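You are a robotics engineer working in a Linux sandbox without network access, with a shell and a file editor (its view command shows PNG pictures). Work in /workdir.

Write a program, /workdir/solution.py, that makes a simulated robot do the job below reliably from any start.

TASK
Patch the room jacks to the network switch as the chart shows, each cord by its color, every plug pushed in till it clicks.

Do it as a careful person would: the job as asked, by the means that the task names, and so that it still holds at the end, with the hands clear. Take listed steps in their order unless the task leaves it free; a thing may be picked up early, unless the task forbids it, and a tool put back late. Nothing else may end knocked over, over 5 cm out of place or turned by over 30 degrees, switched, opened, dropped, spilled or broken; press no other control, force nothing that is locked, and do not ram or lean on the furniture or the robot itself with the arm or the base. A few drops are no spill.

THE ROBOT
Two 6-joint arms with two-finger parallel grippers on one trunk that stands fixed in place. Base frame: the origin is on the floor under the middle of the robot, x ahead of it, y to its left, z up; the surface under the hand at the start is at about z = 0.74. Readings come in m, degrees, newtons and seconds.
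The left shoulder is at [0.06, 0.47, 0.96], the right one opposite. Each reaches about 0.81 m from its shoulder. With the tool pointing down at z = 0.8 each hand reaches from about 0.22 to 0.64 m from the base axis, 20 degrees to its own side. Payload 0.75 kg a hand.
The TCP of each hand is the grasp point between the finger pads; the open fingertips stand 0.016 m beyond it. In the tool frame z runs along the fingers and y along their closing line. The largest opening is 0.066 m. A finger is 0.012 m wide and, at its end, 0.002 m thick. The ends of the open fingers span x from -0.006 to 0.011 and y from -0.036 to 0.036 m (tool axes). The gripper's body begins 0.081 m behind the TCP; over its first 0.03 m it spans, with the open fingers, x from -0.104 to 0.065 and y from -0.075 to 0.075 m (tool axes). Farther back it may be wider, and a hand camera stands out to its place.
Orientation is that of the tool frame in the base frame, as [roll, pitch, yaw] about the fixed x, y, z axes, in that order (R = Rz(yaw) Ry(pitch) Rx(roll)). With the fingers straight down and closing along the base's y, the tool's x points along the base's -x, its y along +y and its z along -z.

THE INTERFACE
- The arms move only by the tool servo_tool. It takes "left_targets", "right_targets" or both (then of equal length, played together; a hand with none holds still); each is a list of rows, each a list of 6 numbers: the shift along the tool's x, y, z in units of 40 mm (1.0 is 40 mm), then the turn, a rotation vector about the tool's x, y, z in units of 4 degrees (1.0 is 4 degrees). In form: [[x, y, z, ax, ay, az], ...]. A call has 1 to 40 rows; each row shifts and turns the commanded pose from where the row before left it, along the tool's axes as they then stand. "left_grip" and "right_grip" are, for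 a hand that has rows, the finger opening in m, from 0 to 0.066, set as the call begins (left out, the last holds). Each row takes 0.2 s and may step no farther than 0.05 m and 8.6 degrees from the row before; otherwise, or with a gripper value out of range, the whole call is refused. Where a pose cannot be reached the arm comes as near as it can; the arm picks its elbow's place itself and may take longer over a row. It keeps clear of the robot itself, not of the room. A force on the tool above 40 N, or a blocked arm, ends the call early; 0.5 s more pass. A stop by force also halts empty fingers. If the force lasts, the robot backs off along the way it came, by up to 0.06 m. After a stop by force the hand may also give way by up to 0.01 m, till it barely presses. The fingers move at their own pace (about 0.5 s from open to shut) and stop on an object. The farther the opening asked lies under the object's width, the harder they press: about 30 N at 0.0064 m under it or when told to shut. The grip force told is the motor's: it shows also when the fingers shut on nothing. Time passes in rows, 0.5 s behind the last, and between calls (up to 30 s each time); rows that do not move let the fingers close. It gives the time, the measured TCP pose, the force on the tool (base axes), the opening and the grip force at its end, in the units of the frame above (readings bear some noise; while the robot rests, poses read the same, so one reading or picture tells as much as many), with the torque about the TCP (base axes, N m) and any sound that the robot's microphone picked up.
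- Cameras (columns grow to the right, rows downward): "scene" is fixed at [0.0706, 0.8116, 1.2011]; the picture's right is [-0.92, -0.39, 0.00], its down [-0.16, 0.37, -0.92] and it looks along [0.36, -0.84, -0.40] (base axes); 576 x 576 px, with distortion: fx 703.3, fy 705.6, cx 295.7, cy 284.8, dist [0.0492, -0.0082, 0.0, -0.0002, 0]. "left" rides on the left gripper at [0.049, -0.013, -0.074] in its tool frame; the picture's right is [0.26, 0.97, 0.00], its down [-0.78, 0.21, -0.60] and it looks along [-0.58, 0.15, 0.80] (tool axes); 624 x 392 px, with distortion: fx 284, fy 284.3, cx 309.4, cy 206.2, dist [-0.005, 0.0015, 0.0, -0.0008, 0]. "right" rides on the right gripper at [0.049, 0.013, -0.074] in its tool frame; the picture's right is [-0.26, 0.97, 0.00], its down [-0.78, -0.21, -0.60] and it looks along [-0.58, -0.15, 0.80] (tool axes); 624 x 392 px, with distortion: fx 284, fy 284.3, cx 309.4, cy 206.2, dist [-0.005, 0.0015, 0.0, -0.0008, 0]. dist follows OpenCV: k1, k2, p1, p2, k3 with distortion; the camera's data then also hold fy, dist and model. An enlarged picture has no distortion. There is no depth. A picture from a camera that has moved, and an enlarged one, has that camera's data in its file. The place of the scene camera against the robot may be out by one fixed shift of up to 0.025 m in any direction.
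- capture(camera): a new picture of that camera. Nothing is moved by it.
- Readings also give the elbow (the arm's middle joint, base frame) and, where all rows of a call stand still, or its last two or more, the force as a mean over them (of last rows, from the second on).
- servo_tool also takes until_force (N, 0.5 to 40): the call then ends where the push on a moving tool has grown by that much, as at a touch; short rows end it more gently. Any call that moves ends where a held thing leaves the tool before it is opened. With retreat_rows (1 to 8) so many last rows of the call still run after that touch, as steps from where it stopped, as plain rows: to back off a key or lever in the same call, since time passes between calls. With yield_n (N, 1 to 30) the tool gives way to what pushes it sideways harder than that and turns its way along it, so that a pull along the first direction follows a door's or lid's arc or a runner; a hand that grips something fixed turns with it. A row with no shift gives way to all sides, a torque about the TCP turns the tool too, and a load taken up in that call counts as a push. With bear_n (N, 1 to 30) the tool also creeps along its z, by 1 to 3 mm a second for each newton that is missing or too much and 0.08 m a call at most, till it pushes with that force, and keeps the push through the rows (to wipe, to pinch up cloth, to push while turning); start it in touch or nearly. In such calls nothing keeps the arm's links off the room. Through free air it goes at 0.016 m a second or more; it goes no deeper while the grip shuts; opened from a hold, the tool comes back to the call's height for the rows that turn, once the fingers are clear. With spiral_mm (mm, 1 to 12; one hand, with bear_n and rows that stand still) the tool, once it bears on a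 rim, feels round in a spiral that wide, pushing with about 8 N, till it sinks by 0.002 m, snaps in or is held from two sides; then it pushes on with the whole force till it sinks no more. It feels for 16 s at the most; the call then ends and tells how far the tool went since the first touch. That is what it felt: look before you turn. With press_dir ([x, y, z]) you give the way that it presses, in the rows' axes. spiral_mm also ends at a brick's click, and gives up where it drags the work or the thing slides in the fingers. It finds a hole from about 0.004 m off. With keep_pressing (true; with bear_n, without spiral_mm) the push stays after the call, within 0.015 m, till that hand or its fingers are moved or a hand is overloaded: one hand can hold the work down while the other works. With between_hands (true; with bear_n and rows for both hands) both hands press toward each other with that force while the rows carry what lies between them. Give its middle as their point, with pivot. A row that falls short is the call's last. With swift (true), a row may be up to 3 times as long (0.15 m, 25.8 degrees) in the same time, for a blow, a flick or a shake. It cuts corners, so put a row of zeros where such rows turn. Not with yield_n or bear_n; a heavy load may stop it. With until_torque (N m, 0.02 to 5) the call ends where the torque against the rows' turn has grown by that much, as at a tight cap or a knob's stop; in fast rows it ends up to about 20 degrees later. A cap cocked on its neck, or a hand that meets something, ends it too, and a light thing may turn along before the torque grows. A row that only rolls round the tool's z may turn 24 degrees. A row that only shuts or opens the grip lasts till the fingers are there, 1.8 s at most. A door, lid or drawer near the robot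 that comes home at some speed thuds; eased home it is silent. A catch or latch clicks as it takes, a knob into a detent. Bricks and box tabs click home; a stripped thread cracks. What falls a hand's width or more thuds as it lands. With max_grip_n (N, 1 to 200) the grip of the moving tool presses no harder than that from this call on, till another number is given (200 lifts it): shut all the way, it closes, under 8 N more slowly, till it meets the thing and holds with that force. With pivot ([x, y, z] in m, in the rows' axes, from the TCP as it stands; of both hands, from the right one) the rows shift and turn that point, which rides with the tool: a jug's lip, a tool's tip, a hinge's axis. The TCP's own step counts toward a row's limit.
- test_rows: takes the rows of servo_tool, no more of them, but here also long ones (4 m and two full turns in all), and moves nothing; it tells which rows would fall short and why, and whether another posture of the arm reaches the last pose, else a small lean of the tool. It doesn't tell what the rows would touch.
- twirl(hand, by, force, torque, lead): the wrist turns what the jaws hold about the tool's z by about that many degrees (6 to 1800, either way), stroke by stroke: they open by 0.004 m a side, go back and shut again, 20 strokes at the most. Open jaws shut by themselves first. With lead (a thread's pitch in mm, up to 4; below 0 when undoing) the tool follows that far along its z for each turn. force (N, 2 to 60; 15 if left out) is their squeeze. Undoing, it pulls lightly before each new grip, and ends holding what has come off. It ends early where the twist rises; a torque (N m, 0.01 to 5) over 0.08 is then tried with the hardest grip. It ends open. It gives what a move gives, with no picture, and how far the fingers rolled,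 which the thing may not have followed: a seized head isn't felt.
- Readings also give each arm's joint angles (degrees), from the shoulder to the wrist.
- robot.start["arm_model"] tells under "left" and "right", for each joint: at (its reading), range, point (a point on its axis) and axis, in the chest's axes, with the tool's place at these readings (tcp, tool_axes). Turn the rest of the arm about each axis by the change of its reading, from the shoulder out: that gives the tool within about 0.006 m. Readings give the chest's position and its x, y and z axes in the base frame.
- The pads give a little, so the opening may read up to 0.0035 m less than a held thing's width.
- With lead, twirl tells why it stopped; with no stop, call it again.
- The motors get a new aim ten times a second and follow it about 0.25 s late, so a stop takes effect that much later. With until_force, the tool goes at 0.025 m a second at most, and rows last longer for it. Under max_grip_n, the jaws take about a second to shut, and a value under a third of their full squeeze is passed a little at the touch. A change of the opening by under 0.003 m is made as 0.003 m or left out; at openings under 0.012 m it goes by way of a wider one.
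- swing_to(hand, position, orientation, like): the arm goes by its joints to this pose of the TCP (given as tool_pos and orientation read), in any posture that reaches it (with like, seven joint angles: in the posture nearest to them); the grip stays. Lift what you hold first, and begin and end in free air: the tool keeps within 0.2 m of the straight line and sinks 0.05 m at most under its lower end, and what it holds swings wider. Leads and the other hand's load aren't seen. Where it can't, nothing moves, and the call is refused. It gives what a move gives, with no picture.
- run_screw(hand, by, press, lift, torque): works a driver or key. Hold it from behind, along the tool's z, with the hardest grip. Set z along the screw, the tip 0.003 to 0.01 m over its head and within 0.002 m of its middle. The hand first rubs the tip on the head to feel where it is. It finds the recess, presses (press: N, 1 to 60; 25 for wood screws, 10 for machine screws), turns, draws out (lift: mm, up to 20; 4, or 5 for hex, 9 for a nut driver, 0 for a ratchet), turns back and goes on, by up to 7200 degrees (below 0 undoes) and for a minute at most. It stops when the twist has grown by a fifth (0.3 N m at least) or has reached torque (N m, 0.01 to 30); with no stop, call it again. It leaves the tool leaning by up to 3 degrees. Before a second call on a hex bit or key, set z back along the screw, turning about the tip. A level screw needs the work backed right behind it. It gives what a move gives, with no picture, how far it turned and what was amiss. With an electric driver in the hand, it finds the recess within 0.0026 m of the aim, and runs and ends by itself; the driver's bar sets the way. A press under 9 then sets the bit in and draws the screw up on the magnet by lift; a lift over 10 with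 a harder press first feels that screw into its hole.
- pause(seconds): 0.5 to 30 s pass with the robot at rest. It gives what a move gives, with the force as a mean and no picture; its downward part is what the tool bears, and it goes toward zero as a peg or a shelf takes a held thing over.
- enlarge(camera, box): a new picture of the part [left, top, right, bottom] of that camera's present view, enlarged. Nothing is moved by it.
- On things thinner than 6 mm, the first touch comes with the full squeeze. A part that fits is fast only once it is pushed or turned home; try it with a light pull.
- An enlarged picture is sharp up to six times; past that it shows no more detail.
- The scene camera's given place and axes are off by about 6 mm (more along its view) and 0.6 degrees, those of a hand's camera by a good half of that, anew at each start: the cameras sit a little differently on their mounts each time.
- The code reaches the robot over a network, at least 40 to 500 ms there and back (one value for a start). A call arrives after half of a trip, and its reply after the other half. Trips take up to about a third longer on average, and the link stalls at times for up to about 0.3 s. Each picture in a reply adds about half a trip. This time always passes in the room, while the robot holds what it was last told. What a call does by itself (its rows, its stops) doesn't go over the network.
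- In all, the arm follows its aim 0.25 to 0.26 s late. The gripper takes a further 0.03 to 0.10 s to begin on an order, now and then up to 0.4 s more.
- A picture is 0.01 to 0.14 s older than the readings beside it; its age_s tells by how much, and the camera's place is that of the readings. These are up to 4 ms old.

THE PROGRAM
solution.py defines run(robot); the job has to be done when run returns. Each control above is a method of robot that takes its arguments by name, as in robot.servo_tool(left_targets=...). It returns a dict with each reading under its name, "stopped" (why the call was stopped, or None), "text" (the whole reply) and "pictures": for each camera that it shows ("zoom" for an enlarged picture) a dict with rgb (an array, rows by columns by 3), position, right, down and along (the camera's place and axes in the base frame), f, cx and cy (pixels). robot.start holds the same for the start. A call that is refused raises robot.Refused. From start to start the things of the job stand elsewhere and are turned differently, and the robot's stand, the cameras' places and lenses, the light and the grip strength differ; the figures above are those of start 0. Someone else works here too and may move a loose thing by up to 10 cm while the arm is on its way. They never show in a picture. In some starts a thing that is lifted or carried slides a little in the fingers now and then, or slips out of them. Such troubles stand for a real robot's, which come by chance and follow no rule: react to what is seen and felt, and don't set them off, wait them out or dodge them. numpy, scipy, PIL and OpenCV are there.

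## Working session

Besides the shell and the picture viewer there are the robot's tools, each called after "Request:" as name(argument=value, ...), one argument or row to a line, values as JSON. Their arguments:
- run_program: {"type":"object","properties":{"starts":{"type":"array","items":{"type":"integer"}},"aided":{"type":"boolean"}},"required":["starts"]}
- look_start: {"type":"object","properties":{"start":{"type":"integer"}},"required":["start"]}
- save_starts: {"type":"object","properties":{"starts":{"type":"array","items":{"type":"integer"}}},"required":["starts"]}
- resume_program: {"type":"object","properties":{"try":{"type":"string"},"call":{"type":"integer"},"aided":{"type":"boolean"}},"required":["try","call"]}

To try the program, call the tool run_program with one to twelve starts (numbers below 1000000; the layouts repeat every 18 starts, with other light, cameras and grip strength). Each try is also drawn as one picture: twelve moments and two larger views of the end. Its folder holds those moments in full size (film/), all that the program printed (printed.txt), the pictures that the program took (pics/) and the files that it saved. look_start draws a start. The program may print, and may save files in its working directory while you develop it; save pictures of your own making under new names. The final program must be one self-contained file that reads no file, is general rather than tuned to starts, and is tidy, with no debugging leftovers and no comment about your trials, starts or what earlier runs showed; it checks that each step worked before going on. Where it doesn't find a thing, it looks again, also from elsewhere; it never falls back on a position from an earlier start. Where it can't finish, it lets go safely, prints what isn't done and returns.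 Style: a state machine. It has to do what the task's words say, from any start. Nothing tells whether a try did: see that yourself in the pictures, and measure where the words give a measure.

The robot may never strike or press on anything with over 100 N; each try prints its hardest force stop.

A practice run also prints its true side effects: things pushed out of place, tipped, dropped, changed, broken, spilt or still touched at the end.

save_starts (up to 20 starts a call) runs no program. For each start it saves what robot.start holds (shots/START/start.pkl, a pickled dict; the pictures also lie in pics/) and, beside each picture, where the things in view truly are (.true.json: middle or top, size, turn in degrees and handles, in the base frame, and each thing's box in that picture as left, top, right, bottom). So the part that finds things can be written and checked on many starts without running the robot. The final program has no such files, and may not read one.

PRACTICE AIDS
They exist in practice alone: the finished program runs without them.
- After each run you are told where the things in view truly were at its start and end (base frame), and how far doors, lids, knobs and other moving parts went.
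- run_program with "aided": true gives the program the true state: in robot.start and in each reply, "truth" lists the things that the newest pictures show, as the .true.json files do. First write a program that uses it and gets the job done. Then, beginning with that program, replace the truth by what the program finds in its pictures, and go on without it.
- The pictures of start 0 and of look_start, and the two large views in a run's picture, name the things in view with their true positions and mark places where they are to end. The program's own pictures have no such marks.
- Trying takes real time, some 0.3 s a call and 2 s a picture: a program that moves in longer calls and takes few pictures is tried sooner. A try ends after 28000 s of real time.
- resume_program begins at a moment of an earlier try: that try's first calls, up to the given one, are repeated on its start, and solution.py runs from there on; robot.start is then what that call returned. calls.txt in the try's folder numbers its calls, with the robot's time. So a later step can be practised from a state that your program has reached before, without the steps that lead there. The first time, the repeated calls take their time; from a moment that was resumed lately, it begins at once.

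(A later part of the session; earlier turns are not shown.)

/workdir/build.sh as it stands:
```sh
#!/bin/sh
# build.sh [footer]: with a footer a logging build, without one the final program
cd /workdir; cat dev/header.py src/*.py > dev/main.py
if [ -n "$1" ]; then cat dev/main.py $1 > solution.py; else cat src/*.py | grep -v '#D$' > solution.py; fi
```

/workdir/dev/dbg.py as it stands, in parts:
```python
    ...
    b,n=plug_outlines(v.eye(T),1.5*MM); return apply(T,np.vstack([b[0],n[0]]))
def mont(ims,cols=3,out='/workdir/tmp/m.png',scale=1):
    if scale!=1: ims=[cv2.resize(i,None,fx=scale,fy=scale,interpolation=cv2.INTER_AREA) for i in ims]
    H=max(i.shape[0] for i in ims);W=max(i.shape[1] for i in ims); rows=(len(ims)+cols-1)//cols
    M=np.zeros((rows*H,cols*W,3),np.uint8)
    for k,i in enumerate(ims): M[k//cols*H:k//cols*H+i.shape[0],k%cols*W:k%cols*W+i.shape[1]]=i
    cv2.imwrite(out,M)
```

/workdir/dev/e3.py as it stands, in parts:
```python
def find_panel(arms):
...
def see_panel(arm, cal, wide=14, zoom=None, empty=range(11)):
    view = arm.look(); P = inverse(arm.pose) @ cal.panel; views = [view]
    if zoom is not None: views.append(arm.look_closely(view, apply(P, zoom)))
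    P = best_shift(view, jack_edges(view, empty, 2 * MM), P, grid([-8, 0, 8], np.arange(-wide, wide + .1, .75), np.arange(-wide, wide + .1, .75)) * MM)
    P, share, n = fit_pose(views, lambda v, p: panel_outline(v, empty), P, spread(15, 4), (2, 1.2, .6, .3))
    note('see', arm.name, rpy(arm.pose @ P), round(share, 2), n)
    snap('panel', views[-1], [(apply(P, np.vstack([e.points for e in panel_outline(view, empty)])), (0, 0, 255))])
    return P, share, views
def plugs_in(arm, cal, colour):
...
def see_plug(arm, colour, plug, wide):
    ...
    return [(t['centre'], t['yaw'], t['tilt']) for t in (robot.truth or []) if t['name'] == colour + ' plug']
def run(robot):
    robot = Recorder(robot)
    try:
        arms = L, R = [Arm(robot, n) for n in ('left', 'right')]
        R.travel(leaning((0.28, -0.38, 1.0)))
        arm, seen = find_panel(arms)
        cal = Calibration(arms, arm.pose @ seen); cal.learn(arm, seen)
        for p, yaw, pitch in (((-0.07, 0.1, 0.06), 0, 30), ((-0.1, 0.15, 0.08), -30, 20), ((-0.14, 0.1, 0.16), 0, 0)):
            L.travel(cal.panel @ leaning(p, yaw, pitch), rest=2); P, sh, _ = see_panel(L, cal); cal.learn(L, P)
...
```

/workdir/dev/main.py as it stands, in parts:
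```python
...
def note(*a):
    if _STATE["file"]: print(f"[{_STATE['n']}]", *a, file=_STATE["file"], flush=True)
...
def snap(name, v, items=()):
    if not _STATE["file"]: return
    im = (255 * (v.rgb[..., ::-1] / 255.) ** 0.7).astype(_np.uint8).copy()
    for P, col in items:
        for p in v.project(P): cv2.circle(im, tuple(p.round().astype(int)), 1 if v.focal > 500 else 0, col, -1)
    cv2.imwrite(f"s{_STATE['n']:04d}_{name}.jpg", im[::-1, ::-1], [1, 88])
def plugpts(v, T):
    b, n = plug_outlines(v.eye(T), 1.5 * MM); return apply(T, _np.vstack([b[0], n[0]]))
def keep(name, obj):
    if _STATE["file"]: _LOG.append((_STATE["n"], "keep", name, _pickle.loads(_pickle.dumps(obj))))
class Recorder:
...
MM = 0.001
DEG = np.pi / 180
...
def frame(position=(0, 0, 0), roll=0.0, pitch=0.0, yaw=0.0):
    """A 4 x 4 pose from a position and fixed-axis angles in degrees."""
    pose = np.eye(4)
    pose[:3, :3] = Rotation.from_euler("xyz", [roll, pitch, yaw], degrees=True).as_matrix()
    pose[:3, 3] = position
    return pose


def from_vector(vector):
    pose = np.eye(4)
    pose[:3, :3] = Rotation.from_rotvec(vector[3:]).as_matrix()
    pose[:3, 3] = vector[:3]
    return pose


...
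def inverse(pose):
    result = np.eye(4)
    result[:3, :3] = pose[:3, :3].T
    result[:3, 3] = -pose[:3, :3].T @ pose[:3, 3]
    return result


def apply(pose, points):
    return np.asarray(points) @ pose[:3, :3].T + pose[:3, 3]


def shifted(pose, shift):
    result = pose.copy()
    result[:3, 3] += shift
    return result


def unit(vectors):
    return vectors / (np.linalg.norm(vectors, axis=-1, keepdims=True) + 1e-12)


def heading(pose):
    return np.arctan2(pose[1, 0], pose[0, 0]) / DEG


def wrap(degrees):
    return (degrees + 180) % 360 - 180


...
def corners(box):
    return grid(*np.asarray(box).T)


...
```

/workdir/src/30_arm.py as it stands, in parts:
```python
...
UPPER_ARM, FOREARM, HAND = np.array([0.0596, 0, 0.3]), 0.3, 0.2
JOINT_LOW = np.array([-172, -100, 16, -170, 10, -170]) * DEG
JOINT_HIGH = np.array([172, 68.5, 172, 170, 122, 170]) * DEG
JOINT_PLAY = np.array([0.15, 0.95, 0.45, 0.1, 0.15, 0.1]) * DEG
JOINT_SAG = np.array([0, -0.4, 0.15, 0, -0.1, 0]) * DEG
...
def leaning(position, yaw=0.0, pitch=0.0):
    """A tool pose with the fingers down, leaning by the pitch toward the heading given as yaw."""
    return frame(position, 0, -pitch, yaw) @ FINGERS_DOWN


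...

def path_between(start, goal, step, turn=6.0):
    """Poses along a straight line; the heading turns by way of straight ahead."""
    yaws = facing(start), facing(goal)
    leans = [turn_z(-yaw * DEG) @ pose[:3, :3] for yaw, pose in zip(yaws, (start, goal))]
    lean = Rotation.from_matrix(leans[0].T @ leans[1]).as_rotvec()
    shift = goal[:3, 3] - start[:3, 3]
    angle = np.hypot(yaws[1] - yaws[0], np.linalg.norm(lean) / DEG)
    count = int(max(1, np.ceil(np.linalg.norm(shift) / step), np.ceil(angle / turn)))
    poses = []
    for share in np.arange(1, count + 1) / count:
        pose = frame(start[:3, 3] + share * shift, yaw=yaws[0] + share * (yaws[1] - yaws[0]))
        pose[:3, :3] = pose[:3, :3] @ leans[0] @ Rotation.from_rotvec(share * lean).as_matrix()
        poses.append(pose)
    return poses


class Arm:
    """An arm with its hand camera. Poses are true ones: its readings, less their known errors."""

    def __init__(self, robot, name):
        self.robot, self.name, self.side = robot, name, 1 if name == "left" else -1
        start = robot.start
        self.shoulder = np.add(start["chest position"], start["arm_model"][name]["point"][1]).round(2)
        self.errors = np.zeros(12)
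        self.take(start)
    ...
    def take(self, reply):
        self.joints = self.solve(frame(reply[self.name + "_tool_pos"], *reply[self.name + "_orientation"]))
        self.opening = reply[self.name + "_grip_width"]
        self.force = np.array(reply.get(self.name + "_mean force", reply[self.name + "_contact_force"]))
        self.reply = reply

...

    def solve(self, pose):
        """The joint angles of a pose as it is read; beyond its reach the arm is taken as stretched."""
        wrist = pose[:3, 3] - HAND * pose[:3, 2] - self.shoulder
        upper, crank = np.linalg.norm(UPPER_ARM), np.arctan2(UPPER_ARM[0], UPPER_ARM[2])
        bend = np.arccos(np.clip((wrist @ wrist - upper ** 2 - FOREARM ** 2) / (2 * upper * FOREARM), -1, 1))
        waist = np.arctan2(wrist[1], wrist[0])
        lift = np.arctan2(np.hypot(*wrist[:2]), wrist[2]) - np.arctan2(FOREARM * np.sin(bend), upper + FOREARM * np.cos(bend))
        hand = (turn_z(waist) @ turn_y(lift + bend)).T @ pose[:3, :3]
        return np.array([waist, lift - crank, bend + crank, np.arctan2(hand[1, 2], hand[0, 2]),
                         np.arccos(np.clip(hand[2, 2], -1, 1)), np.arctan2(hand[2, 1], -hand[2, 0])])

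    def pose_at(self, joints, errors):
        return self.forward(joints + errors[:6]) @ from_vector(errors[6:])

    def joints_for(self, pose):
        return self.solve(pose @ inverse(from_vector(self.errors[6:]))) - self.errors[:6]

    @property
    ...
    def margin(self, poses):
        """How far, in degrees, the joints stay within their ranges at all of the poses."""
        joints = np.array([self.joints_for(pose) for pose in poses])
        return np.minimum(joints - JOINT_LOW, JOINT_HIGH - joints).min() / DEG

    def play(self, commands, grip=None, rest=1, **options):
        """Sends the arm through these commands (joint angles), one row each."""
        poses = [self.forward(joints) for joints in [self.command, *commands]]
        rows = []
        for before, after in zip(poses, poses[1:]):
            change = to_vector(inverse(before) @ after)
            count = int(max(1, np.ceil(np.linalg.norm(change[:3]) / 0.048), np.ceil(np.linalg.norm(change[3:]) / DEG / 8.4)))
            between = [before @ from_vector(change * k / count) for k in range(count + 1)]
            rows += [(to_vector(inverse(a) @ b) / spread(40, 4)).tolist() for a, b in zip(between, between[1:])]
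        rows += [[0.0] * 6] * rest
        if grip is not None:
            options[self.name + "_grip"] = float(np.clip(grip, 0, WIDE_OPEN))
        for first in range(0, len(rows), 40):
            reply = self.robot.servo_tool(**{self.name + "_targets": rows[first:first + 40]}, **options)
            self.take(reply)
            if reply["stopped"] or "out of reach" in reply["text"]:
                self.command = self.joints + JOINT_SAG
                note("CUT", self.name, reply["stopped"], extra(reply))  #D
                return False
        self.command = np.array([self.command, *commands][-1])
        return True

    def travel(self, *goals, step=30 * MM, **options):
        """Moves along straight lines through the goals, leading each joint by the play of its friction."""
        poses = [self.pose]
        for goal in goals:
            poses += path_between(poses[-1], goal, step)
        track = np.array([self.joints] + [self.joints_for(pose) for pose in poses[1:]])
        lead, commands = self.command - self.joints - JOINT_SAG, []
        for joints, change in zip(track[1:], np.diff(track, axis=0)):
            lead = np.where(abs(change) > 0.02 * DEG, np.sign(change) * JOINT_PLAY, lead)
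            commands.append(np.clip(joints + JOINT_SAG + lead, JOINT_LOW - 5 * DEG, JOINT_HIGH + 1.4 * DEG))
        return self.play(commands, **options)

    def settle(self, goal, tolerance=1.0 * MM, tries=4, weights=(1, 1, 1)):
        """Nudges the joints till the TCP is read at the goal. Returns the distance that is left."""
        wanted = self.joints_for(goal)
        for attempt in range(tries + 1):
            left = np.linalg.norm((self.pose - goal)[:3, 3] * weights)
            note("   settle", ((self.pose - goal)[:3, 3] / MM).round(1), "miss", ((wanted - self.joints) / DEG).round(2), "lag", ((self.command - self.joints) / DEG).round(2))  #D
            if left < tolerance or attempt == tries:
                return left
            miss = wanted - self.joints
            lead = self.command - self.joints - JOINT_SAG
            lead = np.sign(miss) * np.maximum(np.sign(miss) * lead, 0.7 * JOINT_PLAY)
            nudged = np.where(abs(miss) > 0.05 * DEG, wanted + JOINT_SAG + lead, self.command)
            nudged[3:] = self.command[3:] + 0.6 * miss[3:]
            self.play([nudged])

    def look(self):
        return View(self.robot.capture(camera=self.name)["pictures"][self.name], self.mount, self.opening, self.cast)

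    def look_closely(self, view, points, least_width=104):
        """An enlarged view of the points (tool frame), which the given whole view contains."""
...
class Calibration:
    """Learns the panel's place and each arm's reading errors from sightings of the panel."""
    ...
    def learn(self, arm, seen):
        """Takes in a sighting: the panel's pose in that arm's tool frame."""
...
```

```bash
cd /workdir && cut -c1-260 runs/009_start0/log.txt | sed 's/  */ /g'; ls runs/009_start0
```

```text
[3] rows [(6, False), (5, True)]
[3] panel [462.2 118.1 791.4 -2.8 -0.5 1.7] 0.8950953678474114 657
[3] calib misfit left [-2. -5.3 -0.5 -2.1 0.6 1.8]
[5] see left [461.9 126.9 789.8 -0. 0.2 1.2] 0.97 303
[5] calib misfit left [ 1.5 1. -0.8 -0.1 -0.2 -0.2]
[7] see left [461. 128.6 787.8 0.4 0.2 0.8] 0.99 381
[7] calib misfit left [-0.4 -1.4 -0.6 0.3 -0.4 -0.1]
[9] see left [460.9 128.8 789.4 0.5 -0.2 0.7] 0.97 394
[9] calib misfit left [ 0. -0.6 -0.2 0.5 0.2 0.1]
[11] plug red [398.1 215.4 752.8 3.2 -1.5 -52.9] 0.9 0.91
[12] plug red [361.3 195.2 751.8 1.8 -1.8 -51. ] 0.95 0.94
[12] [([0.361, 0.202, 0.746], -141.0, 90), ([0.399, 0.222, 0.746], -143.0, 90)]
[15] see plug [399.7 213.4 747.8 -0.6 -1. -52.6] 0.93 0.99
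[16] settle [1.1 1.3 2.5] miss [-0.29 0.43 -0.02 -2. -0.13 1.47] lag [-0.44 0.98 -0.32 -2.1 -0.38 1.57]
[17] settle [-0.1 -0.2 -0.4] miss [ 0.18 -0.05 0.17 -2.15 0.3 2.33] lag [-0.25 0.94 -0.13 -3.45 -0.03 3.31]
[19] see plug [400.4 213.2 747.1 -1. -0.8 -52.6] 0.98 0.96
[20] settle [1.2 1.2 1.7] miss [-0.14 0.31 -0.09 -0.07 0.19 -0.28] lag [ 0.01 0.86 -0.39 -0.17 0.24 -0.18]
[21] settle [0.5 1.4 0. ] miss [-0.13 0.06 0.01 -0.96 0.22 0.93] lag [-0.23 0.93 -0.38 -1.1 0.39 0.86]
[22] settle [-0.1 -0.6 0.1] miss [ 0.2 0.03 0.06 -0.2 0.27 0.55] lag [-0.03 0.96 -0.33 -0.92 0.57 1.05]
[24] see plug [400.7 213.5 747.3 -0.9 -0.5 -52.4] 0.93 0.98
[24] before closing [-0.3 -0.8 0.3 -0. 0.1 -0. ] [-6. 5.6 7.6]
[25] closed 0.0129 30.4 [-5.21 2.58 6.56]
[27] held [-1.4 0.3 0.2 0.4 6.5 0.7] 0.93 0.99
[30] held [-3.2 0.1 1.1 0.2 6.8 -0.1] 0.88 0.84
[30] [([0.361, 0.202, 0.746], -141.0, 90), ([0.401, 0.221, 0.793], -144.0, 90)]
[31] !! ["left hand out of reach, approached as far as the arm can: row 3 (row 3: the arm can't take that pose from this posture; short by 0.008 m and 6.0 degrees)"]
[31] CUT left None ["left hand out of reach, approached as far as the arm can: row 3 (row 3: the arm can't take that pose from this posture; short by 0.008 m and 6.0 degrees)"]
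[31] [([0.361, 0.202, 0.746], -140.0, 90), ([0.399, 0.227, 0.792], -132.0, 92)]
[33] see left [459.5 124.5 791.2 -0. 0.6 0.2] 0.96 203
[33] calib misfit left [ 1.8 1.1 1. -0.4 -0.4 0. ]
[35] held [-4.9 -0.1 2. -0.2 6.9 -0.7] 0.93 0.84
[36] !! ["left hand out of reach, approached as far as the arm can: row 2 (row 2: the arm can't take that pose from this posture; short by 0.015 m and 6.0 degrees)"]
[36] CUT left None ["left hand out of reach, approached as far as the arm can: row 2 (row 2: the arm can't take that pose from this posture; short by 0.015 m and 6.0 degrees)"]
[36] settle [-25.8 -40.8 6.3] miss [ -5.17 3.54 -3.73 245.84 17.38 -279.27] lag [ 0. -0.4 0.15 0. -0.1 0. ]
[37] !! ["left hand out of reach, approached as far as the arm can: row 1 (row 1: the arm can't take that pose from this posture; short by 0.012 m and 5.0 degrees)"]
[37] CUT left None ["left hand out of reach, approached as far as the arm can: row 1 (row 1: the arm can't take that pose from this posture; short by 0.012 m and 5.0 degrees)"]
[37] settle [-34.4 -41.4 2.1] miss [ -3.9 3.63 -3.53 242.2 20.46 -271.76] lag [ 0. -0.4 0.15 0. -0.1 0. ]
[38] !! ["left hand out of reach, approached as far as the arm can: row 1 (row 1: the arm can't take that pose from this posture; short by 0.018 m and 6.0 degrees)"]
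[38] CUT left None ["left hand out of reach, approached as far as the arm can: row 1 (row 1: the arm can't take that pose from this posture; short by 0.018 m and 6.0 degrees)"]
[38] settle [-36. -41.9 1.6] miss [ -3.73 3.66 -3.57 238.73 20.69 -267.69] lag [ 0. -0.4 0.15 0. -0.1 0. ]
[39] !! ["left hand out of reach, approached as far as the arm can: row 1 (row 1: the arm can't take that pose from this posture; short by 0.017 m and 7.0 degrees)"]
[39] CUT left None ["left hand out of reach, approached as far as the arm can: row 1 (row 1: the arm can't take that pose from this posture; short by 0.017 m and 7.0 degrees)"]
[39] settle [-36.5 -42.2 1.7] miss [ -3.57 3.69 -3.57 241.38 20.84 -269.95] lag [ 0. -0.4 0.15 0. -0.1 0. ]
[40] !! ["left hand out of reach, approached as far as the arm can: row 1 (row 1: the arm can't take that pose from this posture; short by 0.017 m and 7.0 degrees)"]
[40] CUT left None ["left hand out of reach, approached as far as the arm can: row 1 (row 1: the arm can't take that pose from this posture; short by 0.017 m and 7.0 degrees)"]
[40] settle [-37.6 -42.2 1.1] miss [ -3.33 3.71 -3.51 243.16 21.39 -271.32] lag [ 0. -0.4 0.15 0. -0.1 0. ]
[42] see left [461.9 126. 791.4 -0.1 -0.2 0.4] 0.96 107
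[42] calib misfit left [ 1.2 -1.8 0.6 0.1 0.2 0.1]
[42] tip [-58.9 -55.1 -0.9 -3.6 5.5 -32.9]
[43] !! ["left hand out of reach, approached as far as the arm can: row 1 (row 1: the arm can't take that pose from this posture; short by 0.01 m and 4.0 degrees)"]
[43] CUT left None ["left hand out of reach, approached as far as the arm can: row 1 (row 1: the arm can't take that pose from this posture; short by 0.01 m and 4.0 degrees)"]
[43] settle [-50.5 -43.5 0.8] miss [ -1.95 4.71 -5.11 232.37 21.14 -258.83] lag [ 0. -0.4 0.15 0. -0.1 0. ]
[44] settle [-76.3 -41.9 -31.3] miss [ 1.05 0.15 -0.3 84.95 9.39 -95. ] lag [ 0.95 0.41 -0.47 -8. 0.84 8.53]
[45] settle [-40.7 2.6 -24.5] miss [ -0.69 0.1 0.13 41.21 3.31 -46. ] lag [ 0.26 0.52 -0.33 -0.77 0.39 0.53]
[46] settle [-17.6 4.8 -12.6] miss [ -0.09 -0.08 0.09 17.15 1.3 -18.67] lag [-0.2 0.44 0.55 -0.1 0.37 0.26]
[47] settle [-8.1 2.4 -5.7] miss [ 0.13 -0.02 -0.01 7.43 0.44 -8.22] lag [-0.07 -1.09 0.54 0.48 0.29 -0.5 ]
[49] see left [463.5 129.4 787.8 1.1 0.6 1. ] 0.94 130
[49] calib misfit left [ 1.7 -3.9 -0.1 1.3 -0.6 -0. ]
[49] tip [-13.2 -1. -6.8 0.4 2. -1.4]
[50] push 1 [-3.1 -1. -0.6 -0.3 0.1 -0.1] [-10.4 7.6 6.6] [([0.367, 0.189, 0.747], -125.0, 89), ([0.443, 0.27, 0.787], -90.0, 96)]
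[51] push 2 [-2.7 -0.9 -0.7 -0.3 0.2 0.1] [-15.9 10. 8.3] [([0.367, 0.189, 0.747], -125.0, 89), ([0.443, 0.27, 0.787], -90.0, 96)]
[52] push 3 [-2.8 -0.8 -1. -0.2 0.3 0.2] [-24.6 11.4 12.9] [([0.367, 0.189, 0.747], -125.0, 89), ([0.443, 0.27, 0.787], -89.0, 97)]
[54] held [-3.1 0.1 1.5 0.4 2.2 -0.3] 0.96 0.85
[55] push 4 [-2.2 -0.9 -2.8 -0.1 0.5 0.2] [-28.7 11.5 13.6] [([0.367, 0.189, 0.747], -125.0, 89), ([0.443, 0.27, 0.785], -89.0, 101)]
[56] push 5 [-2. -0.8 -3.1 -0. 0.7 0.2] [-29. 10.8 13. ] [([0.367, 0.189, 0.747], -125.0, 89), ([0.443, 0.27, 0.785], -89.0, 101)]
[57] push 6 [-1.4 -0.8 -5.2 0.1 0.9 0.2] [-29.6 11.1 11.2] [([0.367, 0.189, 0.747], -125.0, 89), ([0.443, 0.27, 0.784], -90.0, 106)]
[59] held [-4.5 0. 2.9 -0.6 6.6 -0.1] 0.36 0.92
[60] push 7 [ 0.3 -0.7 -6.6 0. 1. 0.2] [-29. 10.3 12.1] [([0.367, 0.189, 0.747], -125.0, 89), ([0.444, 0.27, 0.782], -89.0, 110)]
[61] push 8 [ 1.7 -0.9 -8.2 0.1 1.2 0.1] [-29.2 10.4 9.5] [([0.368, 0.187, 0.747], -126.0, 90), ([0.445, 0.27, 0.78], -89.0, 115)]
[62] push 9 [ 2.7 -1. -9.4 0.2 1.4 0.2] [-31.1 10.2 9.3] [([0.368, 0.187, 0.747], -126.0, 90), ([0.445, 0.27, 0.779], -89.0, 118)]
[64] held [-4.5 0.3 2.7 -0.7 9.9 -0.5] 0.36 0.85
[65] push 10 [ 4.4 -1. -10.9 0.2 1.5 0.2] [-30.8 9.9 8.5] [([0.368, 0.185, 0.747], -126.0, 90), ([0.446, 0.27, 0.778], -90.0, 123)]
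[66] push 11 [ 5.4 -0.9 -11.6 0.3 1.6 0.1] [-31.1 10.1 7.9] [([0.369, 0.183, 0.746], -127.0, 90), ([0.447, 0.27, 0.777], -90.0, 126)]
[67] push 12 [ 9.5 -1. -11.2 0.4 1.6 -0. ] [-29.3 10.3 7.8] [([0.37, 0.182, 0.746], -128.0, 90), ([0.449, 0.27, 0.777], -90.0, 131)]
[69] held [-5.1 0.2 1.5 -1. 5.5 -1.2] 0.37 0.85
[70] push 13 [ 9.7 -1. -11.4 0.4 1.7 0. ] [-33.3 10.2 9.3] [([0.37, 0.182, 0.746], -128.0, 90), ([0.449, 0.27, 0.777], -90.0, 132)]
calls.txt
film
film.png
log.pkl
log.txt
pics
printed.txt
s0003_find.jpg
s0005_panel.jpg
s0007_panel.jpg
s0009_panel.jpg
s0011_plug.jpg
s0012_plug.jpg
s0012_scan.jpg
s0015_plug.jpg
s0019_plug.jpg
s0024_plug.jpg
s0027_held.jpg
s0027_heldw.jpg
s0030_held.jpg
s0030_heldw.jpg
s0033_panel.jpg
s0035_held.jpg
s0035_heldw.jpg
s0042_panel.jpg
s0049_panel.jpg
s0054_held.jpg
s0054_heldw.jpg
s0059_held.jpg
s0059_heldw.jpg
s0064_held.jpg
s0064_heldw.jpg
s0069_held.jpg
s0069_heldw.jpg
solution.py
```

```bash
cd /workdir && cat > tmp/j.py <<'E'
import sys,cv2,glob,numpy as np
# j.py run cols scale call-number-or-pattern ... : montage of a run's debug pictures
d=glob.glob(f'/workdir/runs/{sys.argv[1]}*')[0]; cols=int(sys.argv[2]); sc=float(sys.argv[3]); ims=[]
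for a in sys.argv[4:]:
    if a.startswith('p'): fs=sorted(glob.glob(f'{d}/pics/{int(a[1:]):03d}_*.png'))
    elif a.isdigit(): fs=sorted(glob.glob(f'{d}/s{int(a):04d}_*.jpg'))
    else: fs=sorted(glob.glob(f'{d}/{a}'))
    for f in fs:
        im=cv2.imread(f)
        if '/pics/' in f:
            im=(255*(im/255.)**.7).astype(np.uint8)
            if im.shape[0]!=im.shape[1]: im=im[::-1,::-1].copy()
        if sc!=1: im=cv2.resize(im,None,fx=sc,fy=sc,interpolation=cv2.INTER_AREA if sc<1 else cv2.INTER_CUBIC)
        cv2.putText(im,f.split('/')[-1][:-4],(3,14),0,0.5,(0,255,255),1); ims.append(im)
H=max(i.shape[0] for i in ims);W=max(i.shape[1] for i in ims); rows=(len(ims)+cols-1)//cols
M=np.zeros((rows*H,cols*W,3),np.uint8)
for k,i in enumerate(ims): M[k//cols*H:k//cols*H+i.shape[0],k%cols*W:k%cols*W+i.shape[1]]=i
cv2.imwrite('/workdir/tmp/m.png',M)
E
python3 tmp/j.py 009 3 0.8 s0012_scan.jpg 15 24 s0027_held.jpg s0030_held.jpg s0030_heldw.jpg 49 54
```

```text
(no output)
```

View /workdir/tmp/m.png

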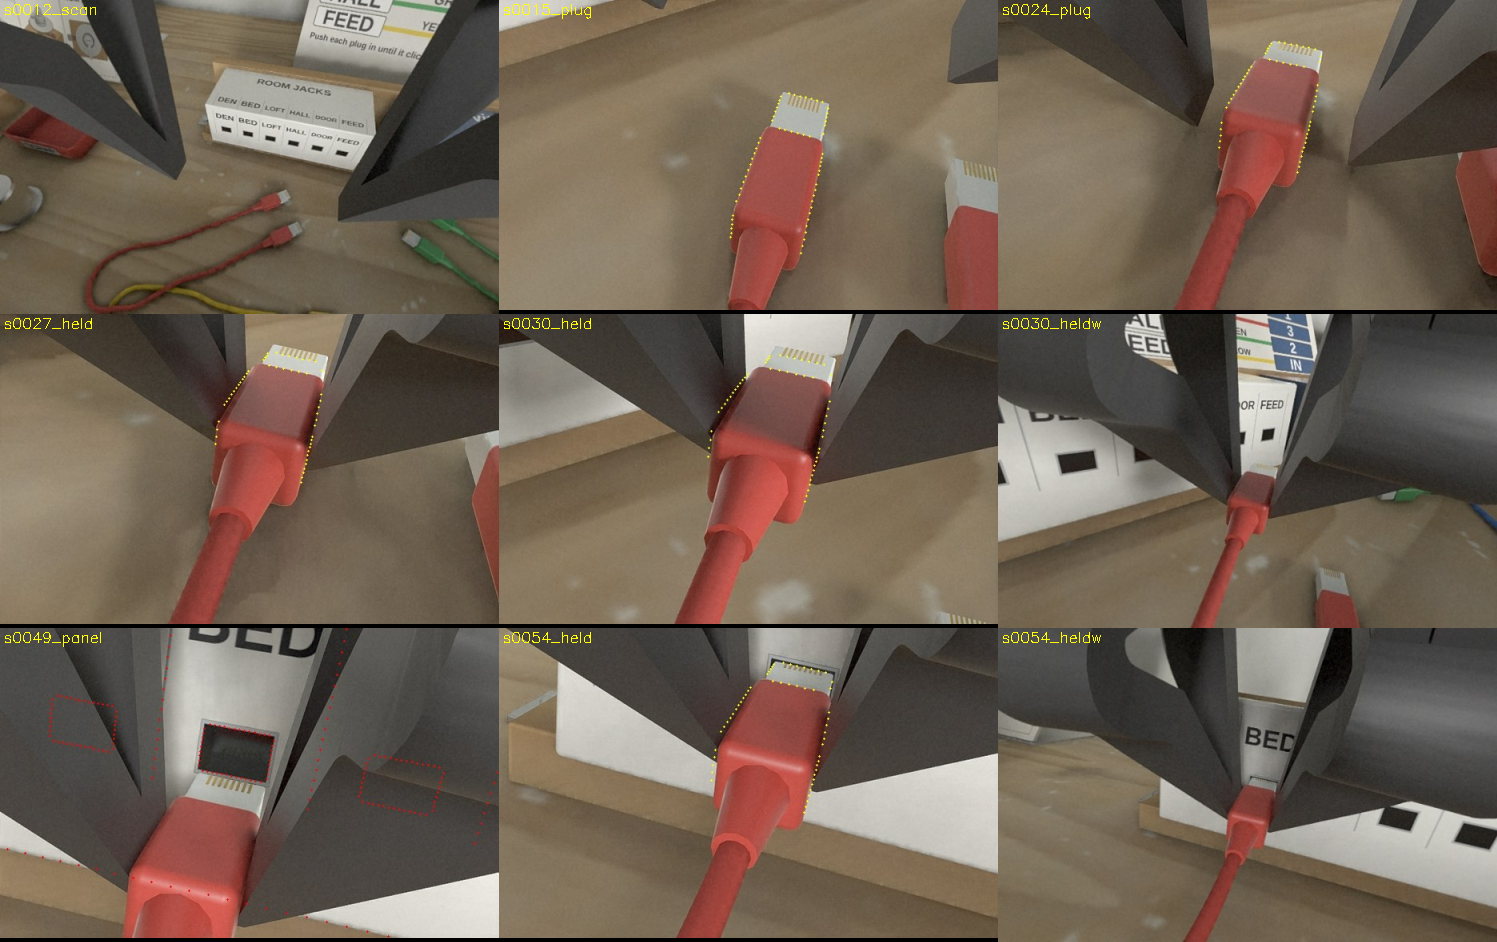

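```bash
cd /workdir && python3 - <<'E'
s=open('src/30_arm.py').read()
a=s.index('def path_between'); b=s.index('class Arm:')
s=s[:a]+s[b:]
s=s.replace('''        self.joints = self.solve(frame(reply[self.name + "_tool_pos"], *reply[self.name + "_orientation"]))
''','''        angles = np.delete(reply[self.name + "_joint angles"], 2) * DEG * [-self.side, 1, 1, -self.side, 1, -self.side]
        self.joints = self.solve(frame(reply[self.name + "_tool_pos"], *reply[self.name + "_orientation"]), angles)
''')
s=s.replace('''    def solve(self, pose):
        """The joint angles of a pose as it is read; beyond its reach the arm is taken as stretched."""''','''    def solve(self, pose, like=None):
        """The joint angles of a pose as it is read, with the wrist bent down or nearest to the given angles."""''')
s=s.replace('''        return np.array([waist, lift - crank, bend + crank, np.arctan2(hand[1, 2], hand[0, 2]),
                         np.arccos(np.clip(hand[2, 2], -1, 1)), np.arctan2(hand[2, 1], -hand[2, 0])])
''','''        joints = np.array([waist, lift - crank, bend + crank, np.arctan2(hand[1, 2], hand[0, 2]),
                           np.arccos(np.clip(hand[2, 2], -1, 1)), np.arctan2(hand[2, 1], -hand[2, 0])])
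        if like is None:
            return joints
        flipped = joints * [1, 1, 1, 1, -1, 1] + [0, 0, 0, np.pi, 0, np.pi]
        return like + min((wrap((each - like) / DEG) * DEG for each in (joints, flipped)), key=np.linalg.norm)
''')
s=s.replace('''    def joints_for(self, pose):
        return self.solve(pose @ inverse(from_vector(self.errors[6:]))) - self.errors[:6]
''','''    def joints_for(self, pose, like=None):
        like = None if like is None else like + self.errors[:6]
        return self.solve(pose @ inverse(from_vector(self.errors[6:])), like) - self.errors[:6]
''')
a=s.index('    def travel('); b=s.index('    def settle(')
s=s[:a]+'''    def track(self, start, goal, step=30 * MM):
        """Joint angles that take the TCP straight from the start angles to the goal, the wrist turning evenly."""
        end = self.joints_for(goal, start)
        if abs(end - start).max() > 25 * DEG:
            end = self.joints_for(goal)
        origin = self.pose_at(start, self.errors)[:3, 3]
        count = int(np.ceil(max(np.linalg.norm(goal[:3, 3] - origin) / step, abs(end - start).max() / DEG / 7, 1)))
        track = []
        for share in np.arange(1, count + 1) / count:
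            between = start + share * (end - start)
            pose = self.pose_at(between, self.errors)
            pose[:3, 3] = origin + share * (goal[:3, 3] - origin)
            track.append(self.joints_for(pose, between))
        return track

    def travel(self, *goals, step=30 * MM, **options):
        """Moves along straight lines through the goals, leading each joint by the play of its friction."""
        track = [self.joints]
        for goal in goals:
            track += self.track(track[-1], goal, step)
        lead, commands = self.command - self.joints - JOINT_SAG, []
        for joints, change in zip(track[1:], np.diff(track, axis=0)):
            lead = np.where(abs(change) > 0.02 * DEG, np.sign(change) * JOINT_PLAY, lead)
            commands.append(np.minimum(joints + JOINT_SAG + lead, JOINT_HIGH + 1.4 * DEG))
        return self.play(commands, **options)

'''+s[b:]
s=s.replace("wanted = self.joints_for(goal)\n","wanted = self.joints_for(goal, self.joints)\n")
s=s.replace("self.command = np.array([self.command, *commands][-1])","self.command = self.solve(poses[-1], self.joints)")
s=s.replace("JOINT_LOW = np.array([-172, -100, 16, -170, 10, -170])","JOINT_LOW = np.array([-172, -100, 16, -140, 10, -170])").replace("[172, 68.5, 172, 170, 122, 170]","[172, 68.5, 172, 140, 122, 170]")
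open('src/30_arm.py','w').write(s)
s=open('dev/e3.py').read(); a=s.index('def run(')
open('dev/lib3.py','w').write(s[:a])
E
cat dev/lib3.py > dev/e4.py; cat >> dev/e4.py <<'E'
def run(robot):
    robot = Recorder(robot)
    try:
        arms = L, R = [Arm(robot, n) for n in ('left', 'right')]
        R.travel(leaning((0.28, -0.38, 1.0)))
        arm, seen = find_panel(arms)
        cal = Calibration(arms, arm.pose @ seen); cal.learn(arm, seen)
        for p, yaw, pitch in (((-0.07, 0.1, 0.06), 0, 30), ((-0.14, 0.1, 0.16), 0, 0)):
            L.travel(cal.panel @ leaning(p, yaw, pitch), rest=2); P, sh, _ = see_panel(L, cal); cal.learn(L, P)
        plug = max(plugs_in(L, cal, 'yellow'), key=lambda p: p[0, 3])
        for dyaw, pitch, dist in ((0, 15, .09), (0, -25, .09), (45, 10, .09), (90, -20, .09), (90, 15, .09), (90, 45, .12), (135, 20, .09), (170, 20, .09), (170, 45, .13), (-45, 15, .09), (-90, 20, .09), (-90, 45, .12), (0, 45, .12)):
            T = leaning((0, 0, 0), heading(plug) + dyaw, pitch); ray = unit(np.array([-0.018, 0.013, 0.09]))
            T[:3, 3] = apply(plug, [-0.01, 0, 0]) - apply(T, L.mount[:3, 3] + ray * (dist + .035))
            T[2, 3] = max(T[2, 3], 0.785)
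            note('margin', dyaw, pitch, L.margin([T]), T[:3, 3])
            if L.margin([T]) < -8: continue
            L.travel(shifted(L.pose, (0, 0, .03)), shifted(T, (0, 0, .03)), T, rest=2)
            P = see_plug(L, 'yellow', plug, 6 * MM)
            view = L.look(); pose = inverse(L.pose) @ P
            close = L.look_closely(view, apply(pose, corners([[-.038, -.009, -.008], [.015, .009, .008]])))
            keep('plug', dict(pose=pose, mount=L.mount, cast=L.cast, opening=L.opening, tool=L.pose)); snap('z', close, [(plugpts(close, pose)[::2], (255, 0, 0))])
    finally: robot.close()
E
./build.sh dev/e4.py
```

```text
(no output)
```

Request:
run_program(
  starts=[0],
  aided=true,
)

```text
start 0: the program crashed; ended at 12 s after 8 calls; force stops 0; side effects: none; picture: runs/010_start0/film.png
truly, at the start (base frame, m): blue patch cord middle [0.338, -0.068, 0.743]; blue plug middle [0.263, 0.029, 0.746], turned 21.0 degrees; blue plug middle [0.306, 0.053, 0.746], turned 24.0 degrees; red patch cord middle [0.307, 0.31, 0.744]; red plug middle [0.361, 0.202, 0.746], turned -141.0 degrees; red plug middle [0.399, 0.222, 0.746], turned -143.0 degrees; green patch cord middle [0.352, -0.078, 0.746]; green plug middle [0.389, 0.04, 0.747], turned -29.0 degrees; green plug middle [0.431, 0.019, 0.747], turned -29.0 degrees; yellow patch cord middle [0.256, 0.265, 0.743]; yellow plug middle [0.247, 0.138, 0.746], turned -176.0 degrees; yellow plug middle [0.293, 0.148, 0.746], turned -170.0 degrees; beige star tile middle [0.37, -0.285, 0.745], turned -89.0 degrees; black and red corner tile middle [0.46, -0.285, 0.745], turned -88.0 degrees; black border strip middle [0.285, -0.315, 0.747], turned -90.0 degrees; plain red tile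 middle [0.55, -0.285, 0.745], turned -2.0 degrees
truly, at the end (base frame, m): blue patch cord middle [0.338, -0.068, 0.743]; blue plug middle [0.263, 0.029, 0.746], turned 21.0 degrees; blue plug middle [0.306, 0.053, 0.746], turned 24.0 degrees; red patch cord middle [0.307, 0.31, 0.744]; red plug middle [0.361, 0.202, 0.746], turned -141.0 degrees; red plug middle [0.399, 0.222, 0.746], turned -143.0 degrees; green patch cord middle [0.352, -0.078, 0.746]; green plug middle [0.389, 0.04, 0.747], turned -29.0 degrees; green plug middle [0.431, 0.019, 0.747], turned -29.0 degrees; yellow patch cord middle [0.256, 0.265, 0.743]; yellow plug middle [0.247, 0.138, 0.746], turned -176.0 degrees; yellow plug middle [0.293, 0.148, 0.746], turned -170.0 degrees; green tile spacer middle [0.295, -0.428, 0.753], turned -90.0 degrees; black border strip middle [0.285, -0.315, 0.747], turned -90.0 degrees; green tile spacer middle [0.295, -0.481, 0.753], turned -90.0 degrees; plain red tile middle [0.37, -0.37, 0.745], turned -3.0 degrees
Traceback (most recent call last):
  File "solution.py", line 858, in run
    plug = max(plugs_in(L, cal, 'yellow'), key=lambda p: p[0, 3])
ValueError: max() iterable argument is empty
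```

```bash
cd /workdir && cut -c1-200 runs/010_start0/log.txt | sed 's/  */ /g' | tail -32; python3 tmp/j.py 010 3 0.85 's*_z.jpg'
```

```text
[3] rows [(3, False), (5, True)]
[3] panel [462.3 118. 791.5 -2.7 -0.5 1.7] 0.8448979591836735 621
[3] calib misfit left [-1.8 -5.2 -0.4 -2. 0.6 1.7]
[5] see left [462.3 126.7 789.7 -0. 0.2 1.3] 0.98 306
[5] calib misfit left [ 1.4 0.9 -1. -0.1 -0.2 -0.1]
[7] see left [461.4 131.6 788.5 0.7 -0.2 1. ] 0.98 396
[7] calib misfit left [-0.1 -2.7 -0.8 0.7 0.2 0.1]Traceback (most recent call last):
  File "/workdir/tmp/j.py", line 15, in <module>
    H=max(i.shape[0] for i in ims);W=max(i.shape[1] for i in ims); rows=(len(ims)+cols-1)//cols
ValueError: max() iterable argument is empty
```

View /workdir/tmp/m.png

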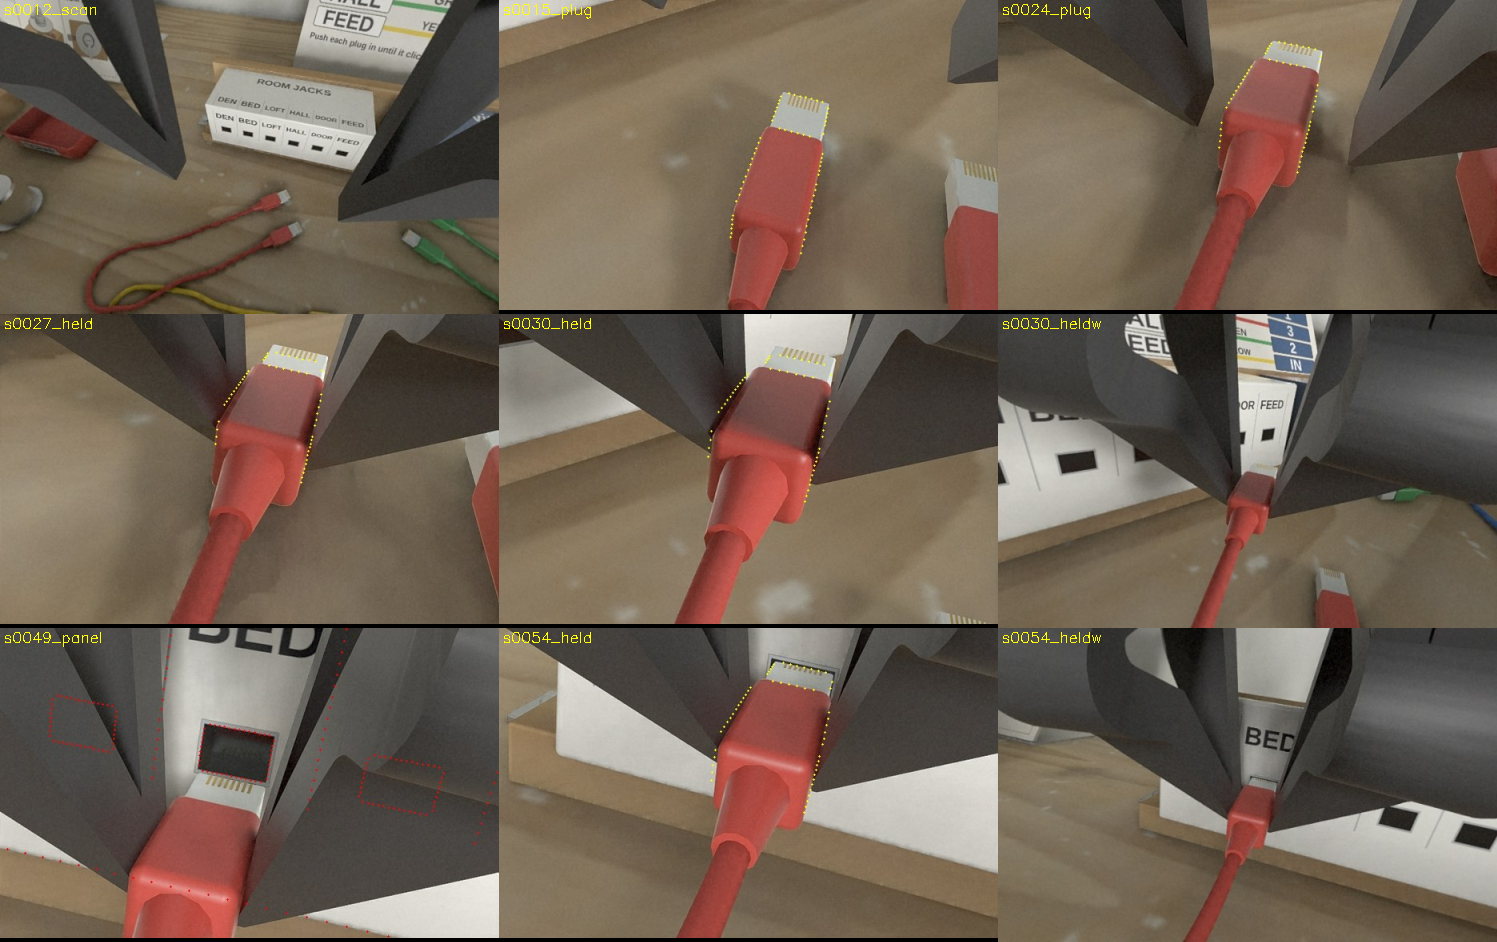

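```bash
cd /workdir && sed -i 's/((-0.14, 0.1, 0.16), 0, 0)):/((-0.14, 0.1, 0.16), 0, 0), ((-0.2, 0.05, 0.18), 0, 0)):/' dev/e4.py && ./build.sh dev/e4.py
```

```text
(no output)
```

Request:
run_program(
  starts=[0],
  aided=true,
)

```text
start 0: the program ran to its end; ended at 84 s after 79 calls; force stops 0; side effects: none; picture: runs/011_start0/film.png
truly, at the start (base frame, m): blue patch cord middle [0.338, -0.068, 0.743]; blue plug middle [0.263, 0.029, 0.746], turned 21.0 degrees; blue plug middle [0.306, 0.053, 0.746], turned 24.0 degrees; red patch cord middle [0.307, 0.31, 0.744]; red plug middle [0.361, 0.202, 0.746], turned -141.0 degrees; red plug middle [0.399, 0.222, 0.746], turned -143.0 degrees; green patch cord middle [0.352, -0.078, 0.746]; green plug middle [0.389, 0.04, 0.747], turned -29.0 degrees; green plug middle [0.431, 0.019, 0.747], turned -29.0 degrees; yellow patch cord middle [0.256, 0.265, 0.743]; yellow plug middle [0.247, 0.138, 0.746], turned -176.0 degrees; yellow plug middle [0.293, 0.148, 0.746], turned -170.0 degrees; beige star tile middle [0.37, -0.285, 0.745], turned -89.0 degrees; black and red corner tile middle [0.46, -0.285, 0.745], turned -88.0 degrees; black border strip middle [0.285, -0.315, 0.747], turned -90.0 degrees; plain red tile middle [0.55, -0.285, 0.745], turned -2.0 degrees
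truly, at the end (base frame, m): blue patch cord middle [0.338, -0.068, 0.743]; blue plug middle [0.263, 0.029, 0.746], turned 21.0 degrees; blue plug middle [0.306, 0.053, 0.746], turned 24.0 degrees; red patch cord middle [0.307, 0.31, 0.744]; red plug middle [0.361, 0.202, 0.746], turned -141.0 degrees; red plug middle [0.399, 0.222, 0.746], turned -143.0 degrees; green patch cord middle [0.352, -0.078, 0.746]; green plug middle [0.389, 0.04, 0.747], turned -29.0 degrees; green plug middle [0.431, 0.019, 0.747], turned -29.0 degrees; yellow patch cord middle [0.256, 0.265, 0.743]; yellow plug middle [0.247, 0.138, 0.746], turned -176.0 degrees; yellow plug middle [0.293, 0.148, 0.746], turned -170.0 degrees; green tile spacer middle [0.295, -0.428, 0.753], turned -90.0 degrees; black border strip middle [0.285, -0.315, 0.747], turned -90.0 degrees; green tile spacer middle [0.295, -0.481, 0.753], turned -90.0 degrees; plain red tile middle [0.37, -0.37, 0.745], turned -3.0 degrees
```

```bash
cd /workdir && cut -c1-200 runs/011_start0/log.txt | sed 's/  */ /g' | tail -32; python3 tmp/j.py 011 3 0.85 's*_z.jpg'
```

```text
[9] calib misfit left [-1. -0.2 -0.3 0.4 0.3 0. ]
[11] plug yellow [288.2 139.5 753.7 2.8 -2.1 -80.2] 0.97 0.92
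[12] plug yellow [241.2 130. 758.5 2.9 -2.1 -84.9] 0.86 0.96
[13] plug yellow [200.6 329.6 756. -8. 4.4 123.6] 0.12 0.38
[13] margin 0 15 17.735927810644693 [0.28 0.14 0.81]
[16] see plug [289.5 139.5 749.4 0.6 -1.7 -79.9] 0.95 0.97
[18] margin 0 -25 24.14615091886358 [0.29 0.11 0.79]
[21] see plug [289.9 136.9 751.1 1.5 -1.8 -80. ] 0.89 0.9
[23] margin 45 10 24.166995255665114 [0.29 0.14 0.81]
[26] see plug [288.6 138.8 749.8 2.3 -1.4 -80.3] 0.91 0.91
[28] margin 90 -20 33.30617105466626 [0.33 0.15 0.8 ]
[31] see plug [290.6 137.1 750.6 -1.8 0. -79.6] 0.93 0.88
[33] margin 90 15 31.225326716929494 [0.3 0.14 0.81]
[36] see plug [288.1 137.3 750.1 4.8 2.2 -78.6] 0.81 0.86
[38] margin 90 45 32.76585509232027 [0.24 0.13 0.82]
[39] !! ["left hand out of reach, approached as far as the arm can: row 11 (row 11: the arm would meet the robot's body; short by 0.008 m and 0.0 degrees)"]
[39] CUT left None ["left hand out of reach, approached as far as the arm can: row 11 (row 11: the arm would meet the robot's body; short by 0.008 m and 0.0 degrees)"]
[41] see plug [285.6 136.8 749.8 -7.6 -0.4 -79.9] 0.93 0.78
[43] margin 135 20 37.704686007638266 [0.29 0.15 0.81]
[46] see plug [288.9 135.8 749.7 3.1 1.4 -79.3] 0.88 0.88
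[48] margin 170 20 13.430045833378763 [0.29 0.15 0.81]
[51] see plug [290.1 136.3 749.3 -0.3 -1.6 -79.7] 0.98 0.91
[53] margin 170 45 9.704864809362915 [0.3 0.09 0.83]
[56] see plug [290.4 134.4 748.4 -0.4 -0. -79.7] 0.87 0.93
[58] margin -45 15 31.727486067918264 [0.28 0.15 0.81]
[62] see plug [290.6 139.3 749.2 -1.8 -1.8 -79.3] 0.99 0.98
[64] margin -90 20 37.24601453291844 [0.28 0.16 0.81]
[67] see plug [292. 137.9 748.9 -2.5 -1. -78.9] 0.81 0.95
[69] margin -90 45 24.54827717958194 [0.33 0.17 0.82]
[72] see plug [292.2 137.4 747.7 3.2 1.5 -81.5] 0.8 0.96
[74] margin 0 45 20.12040713973327 [0.27 0.19 0.82]
[77] see plug [289.9 139.3 747.5 -0.6 -1. -80.2] 0.87 0.93
```

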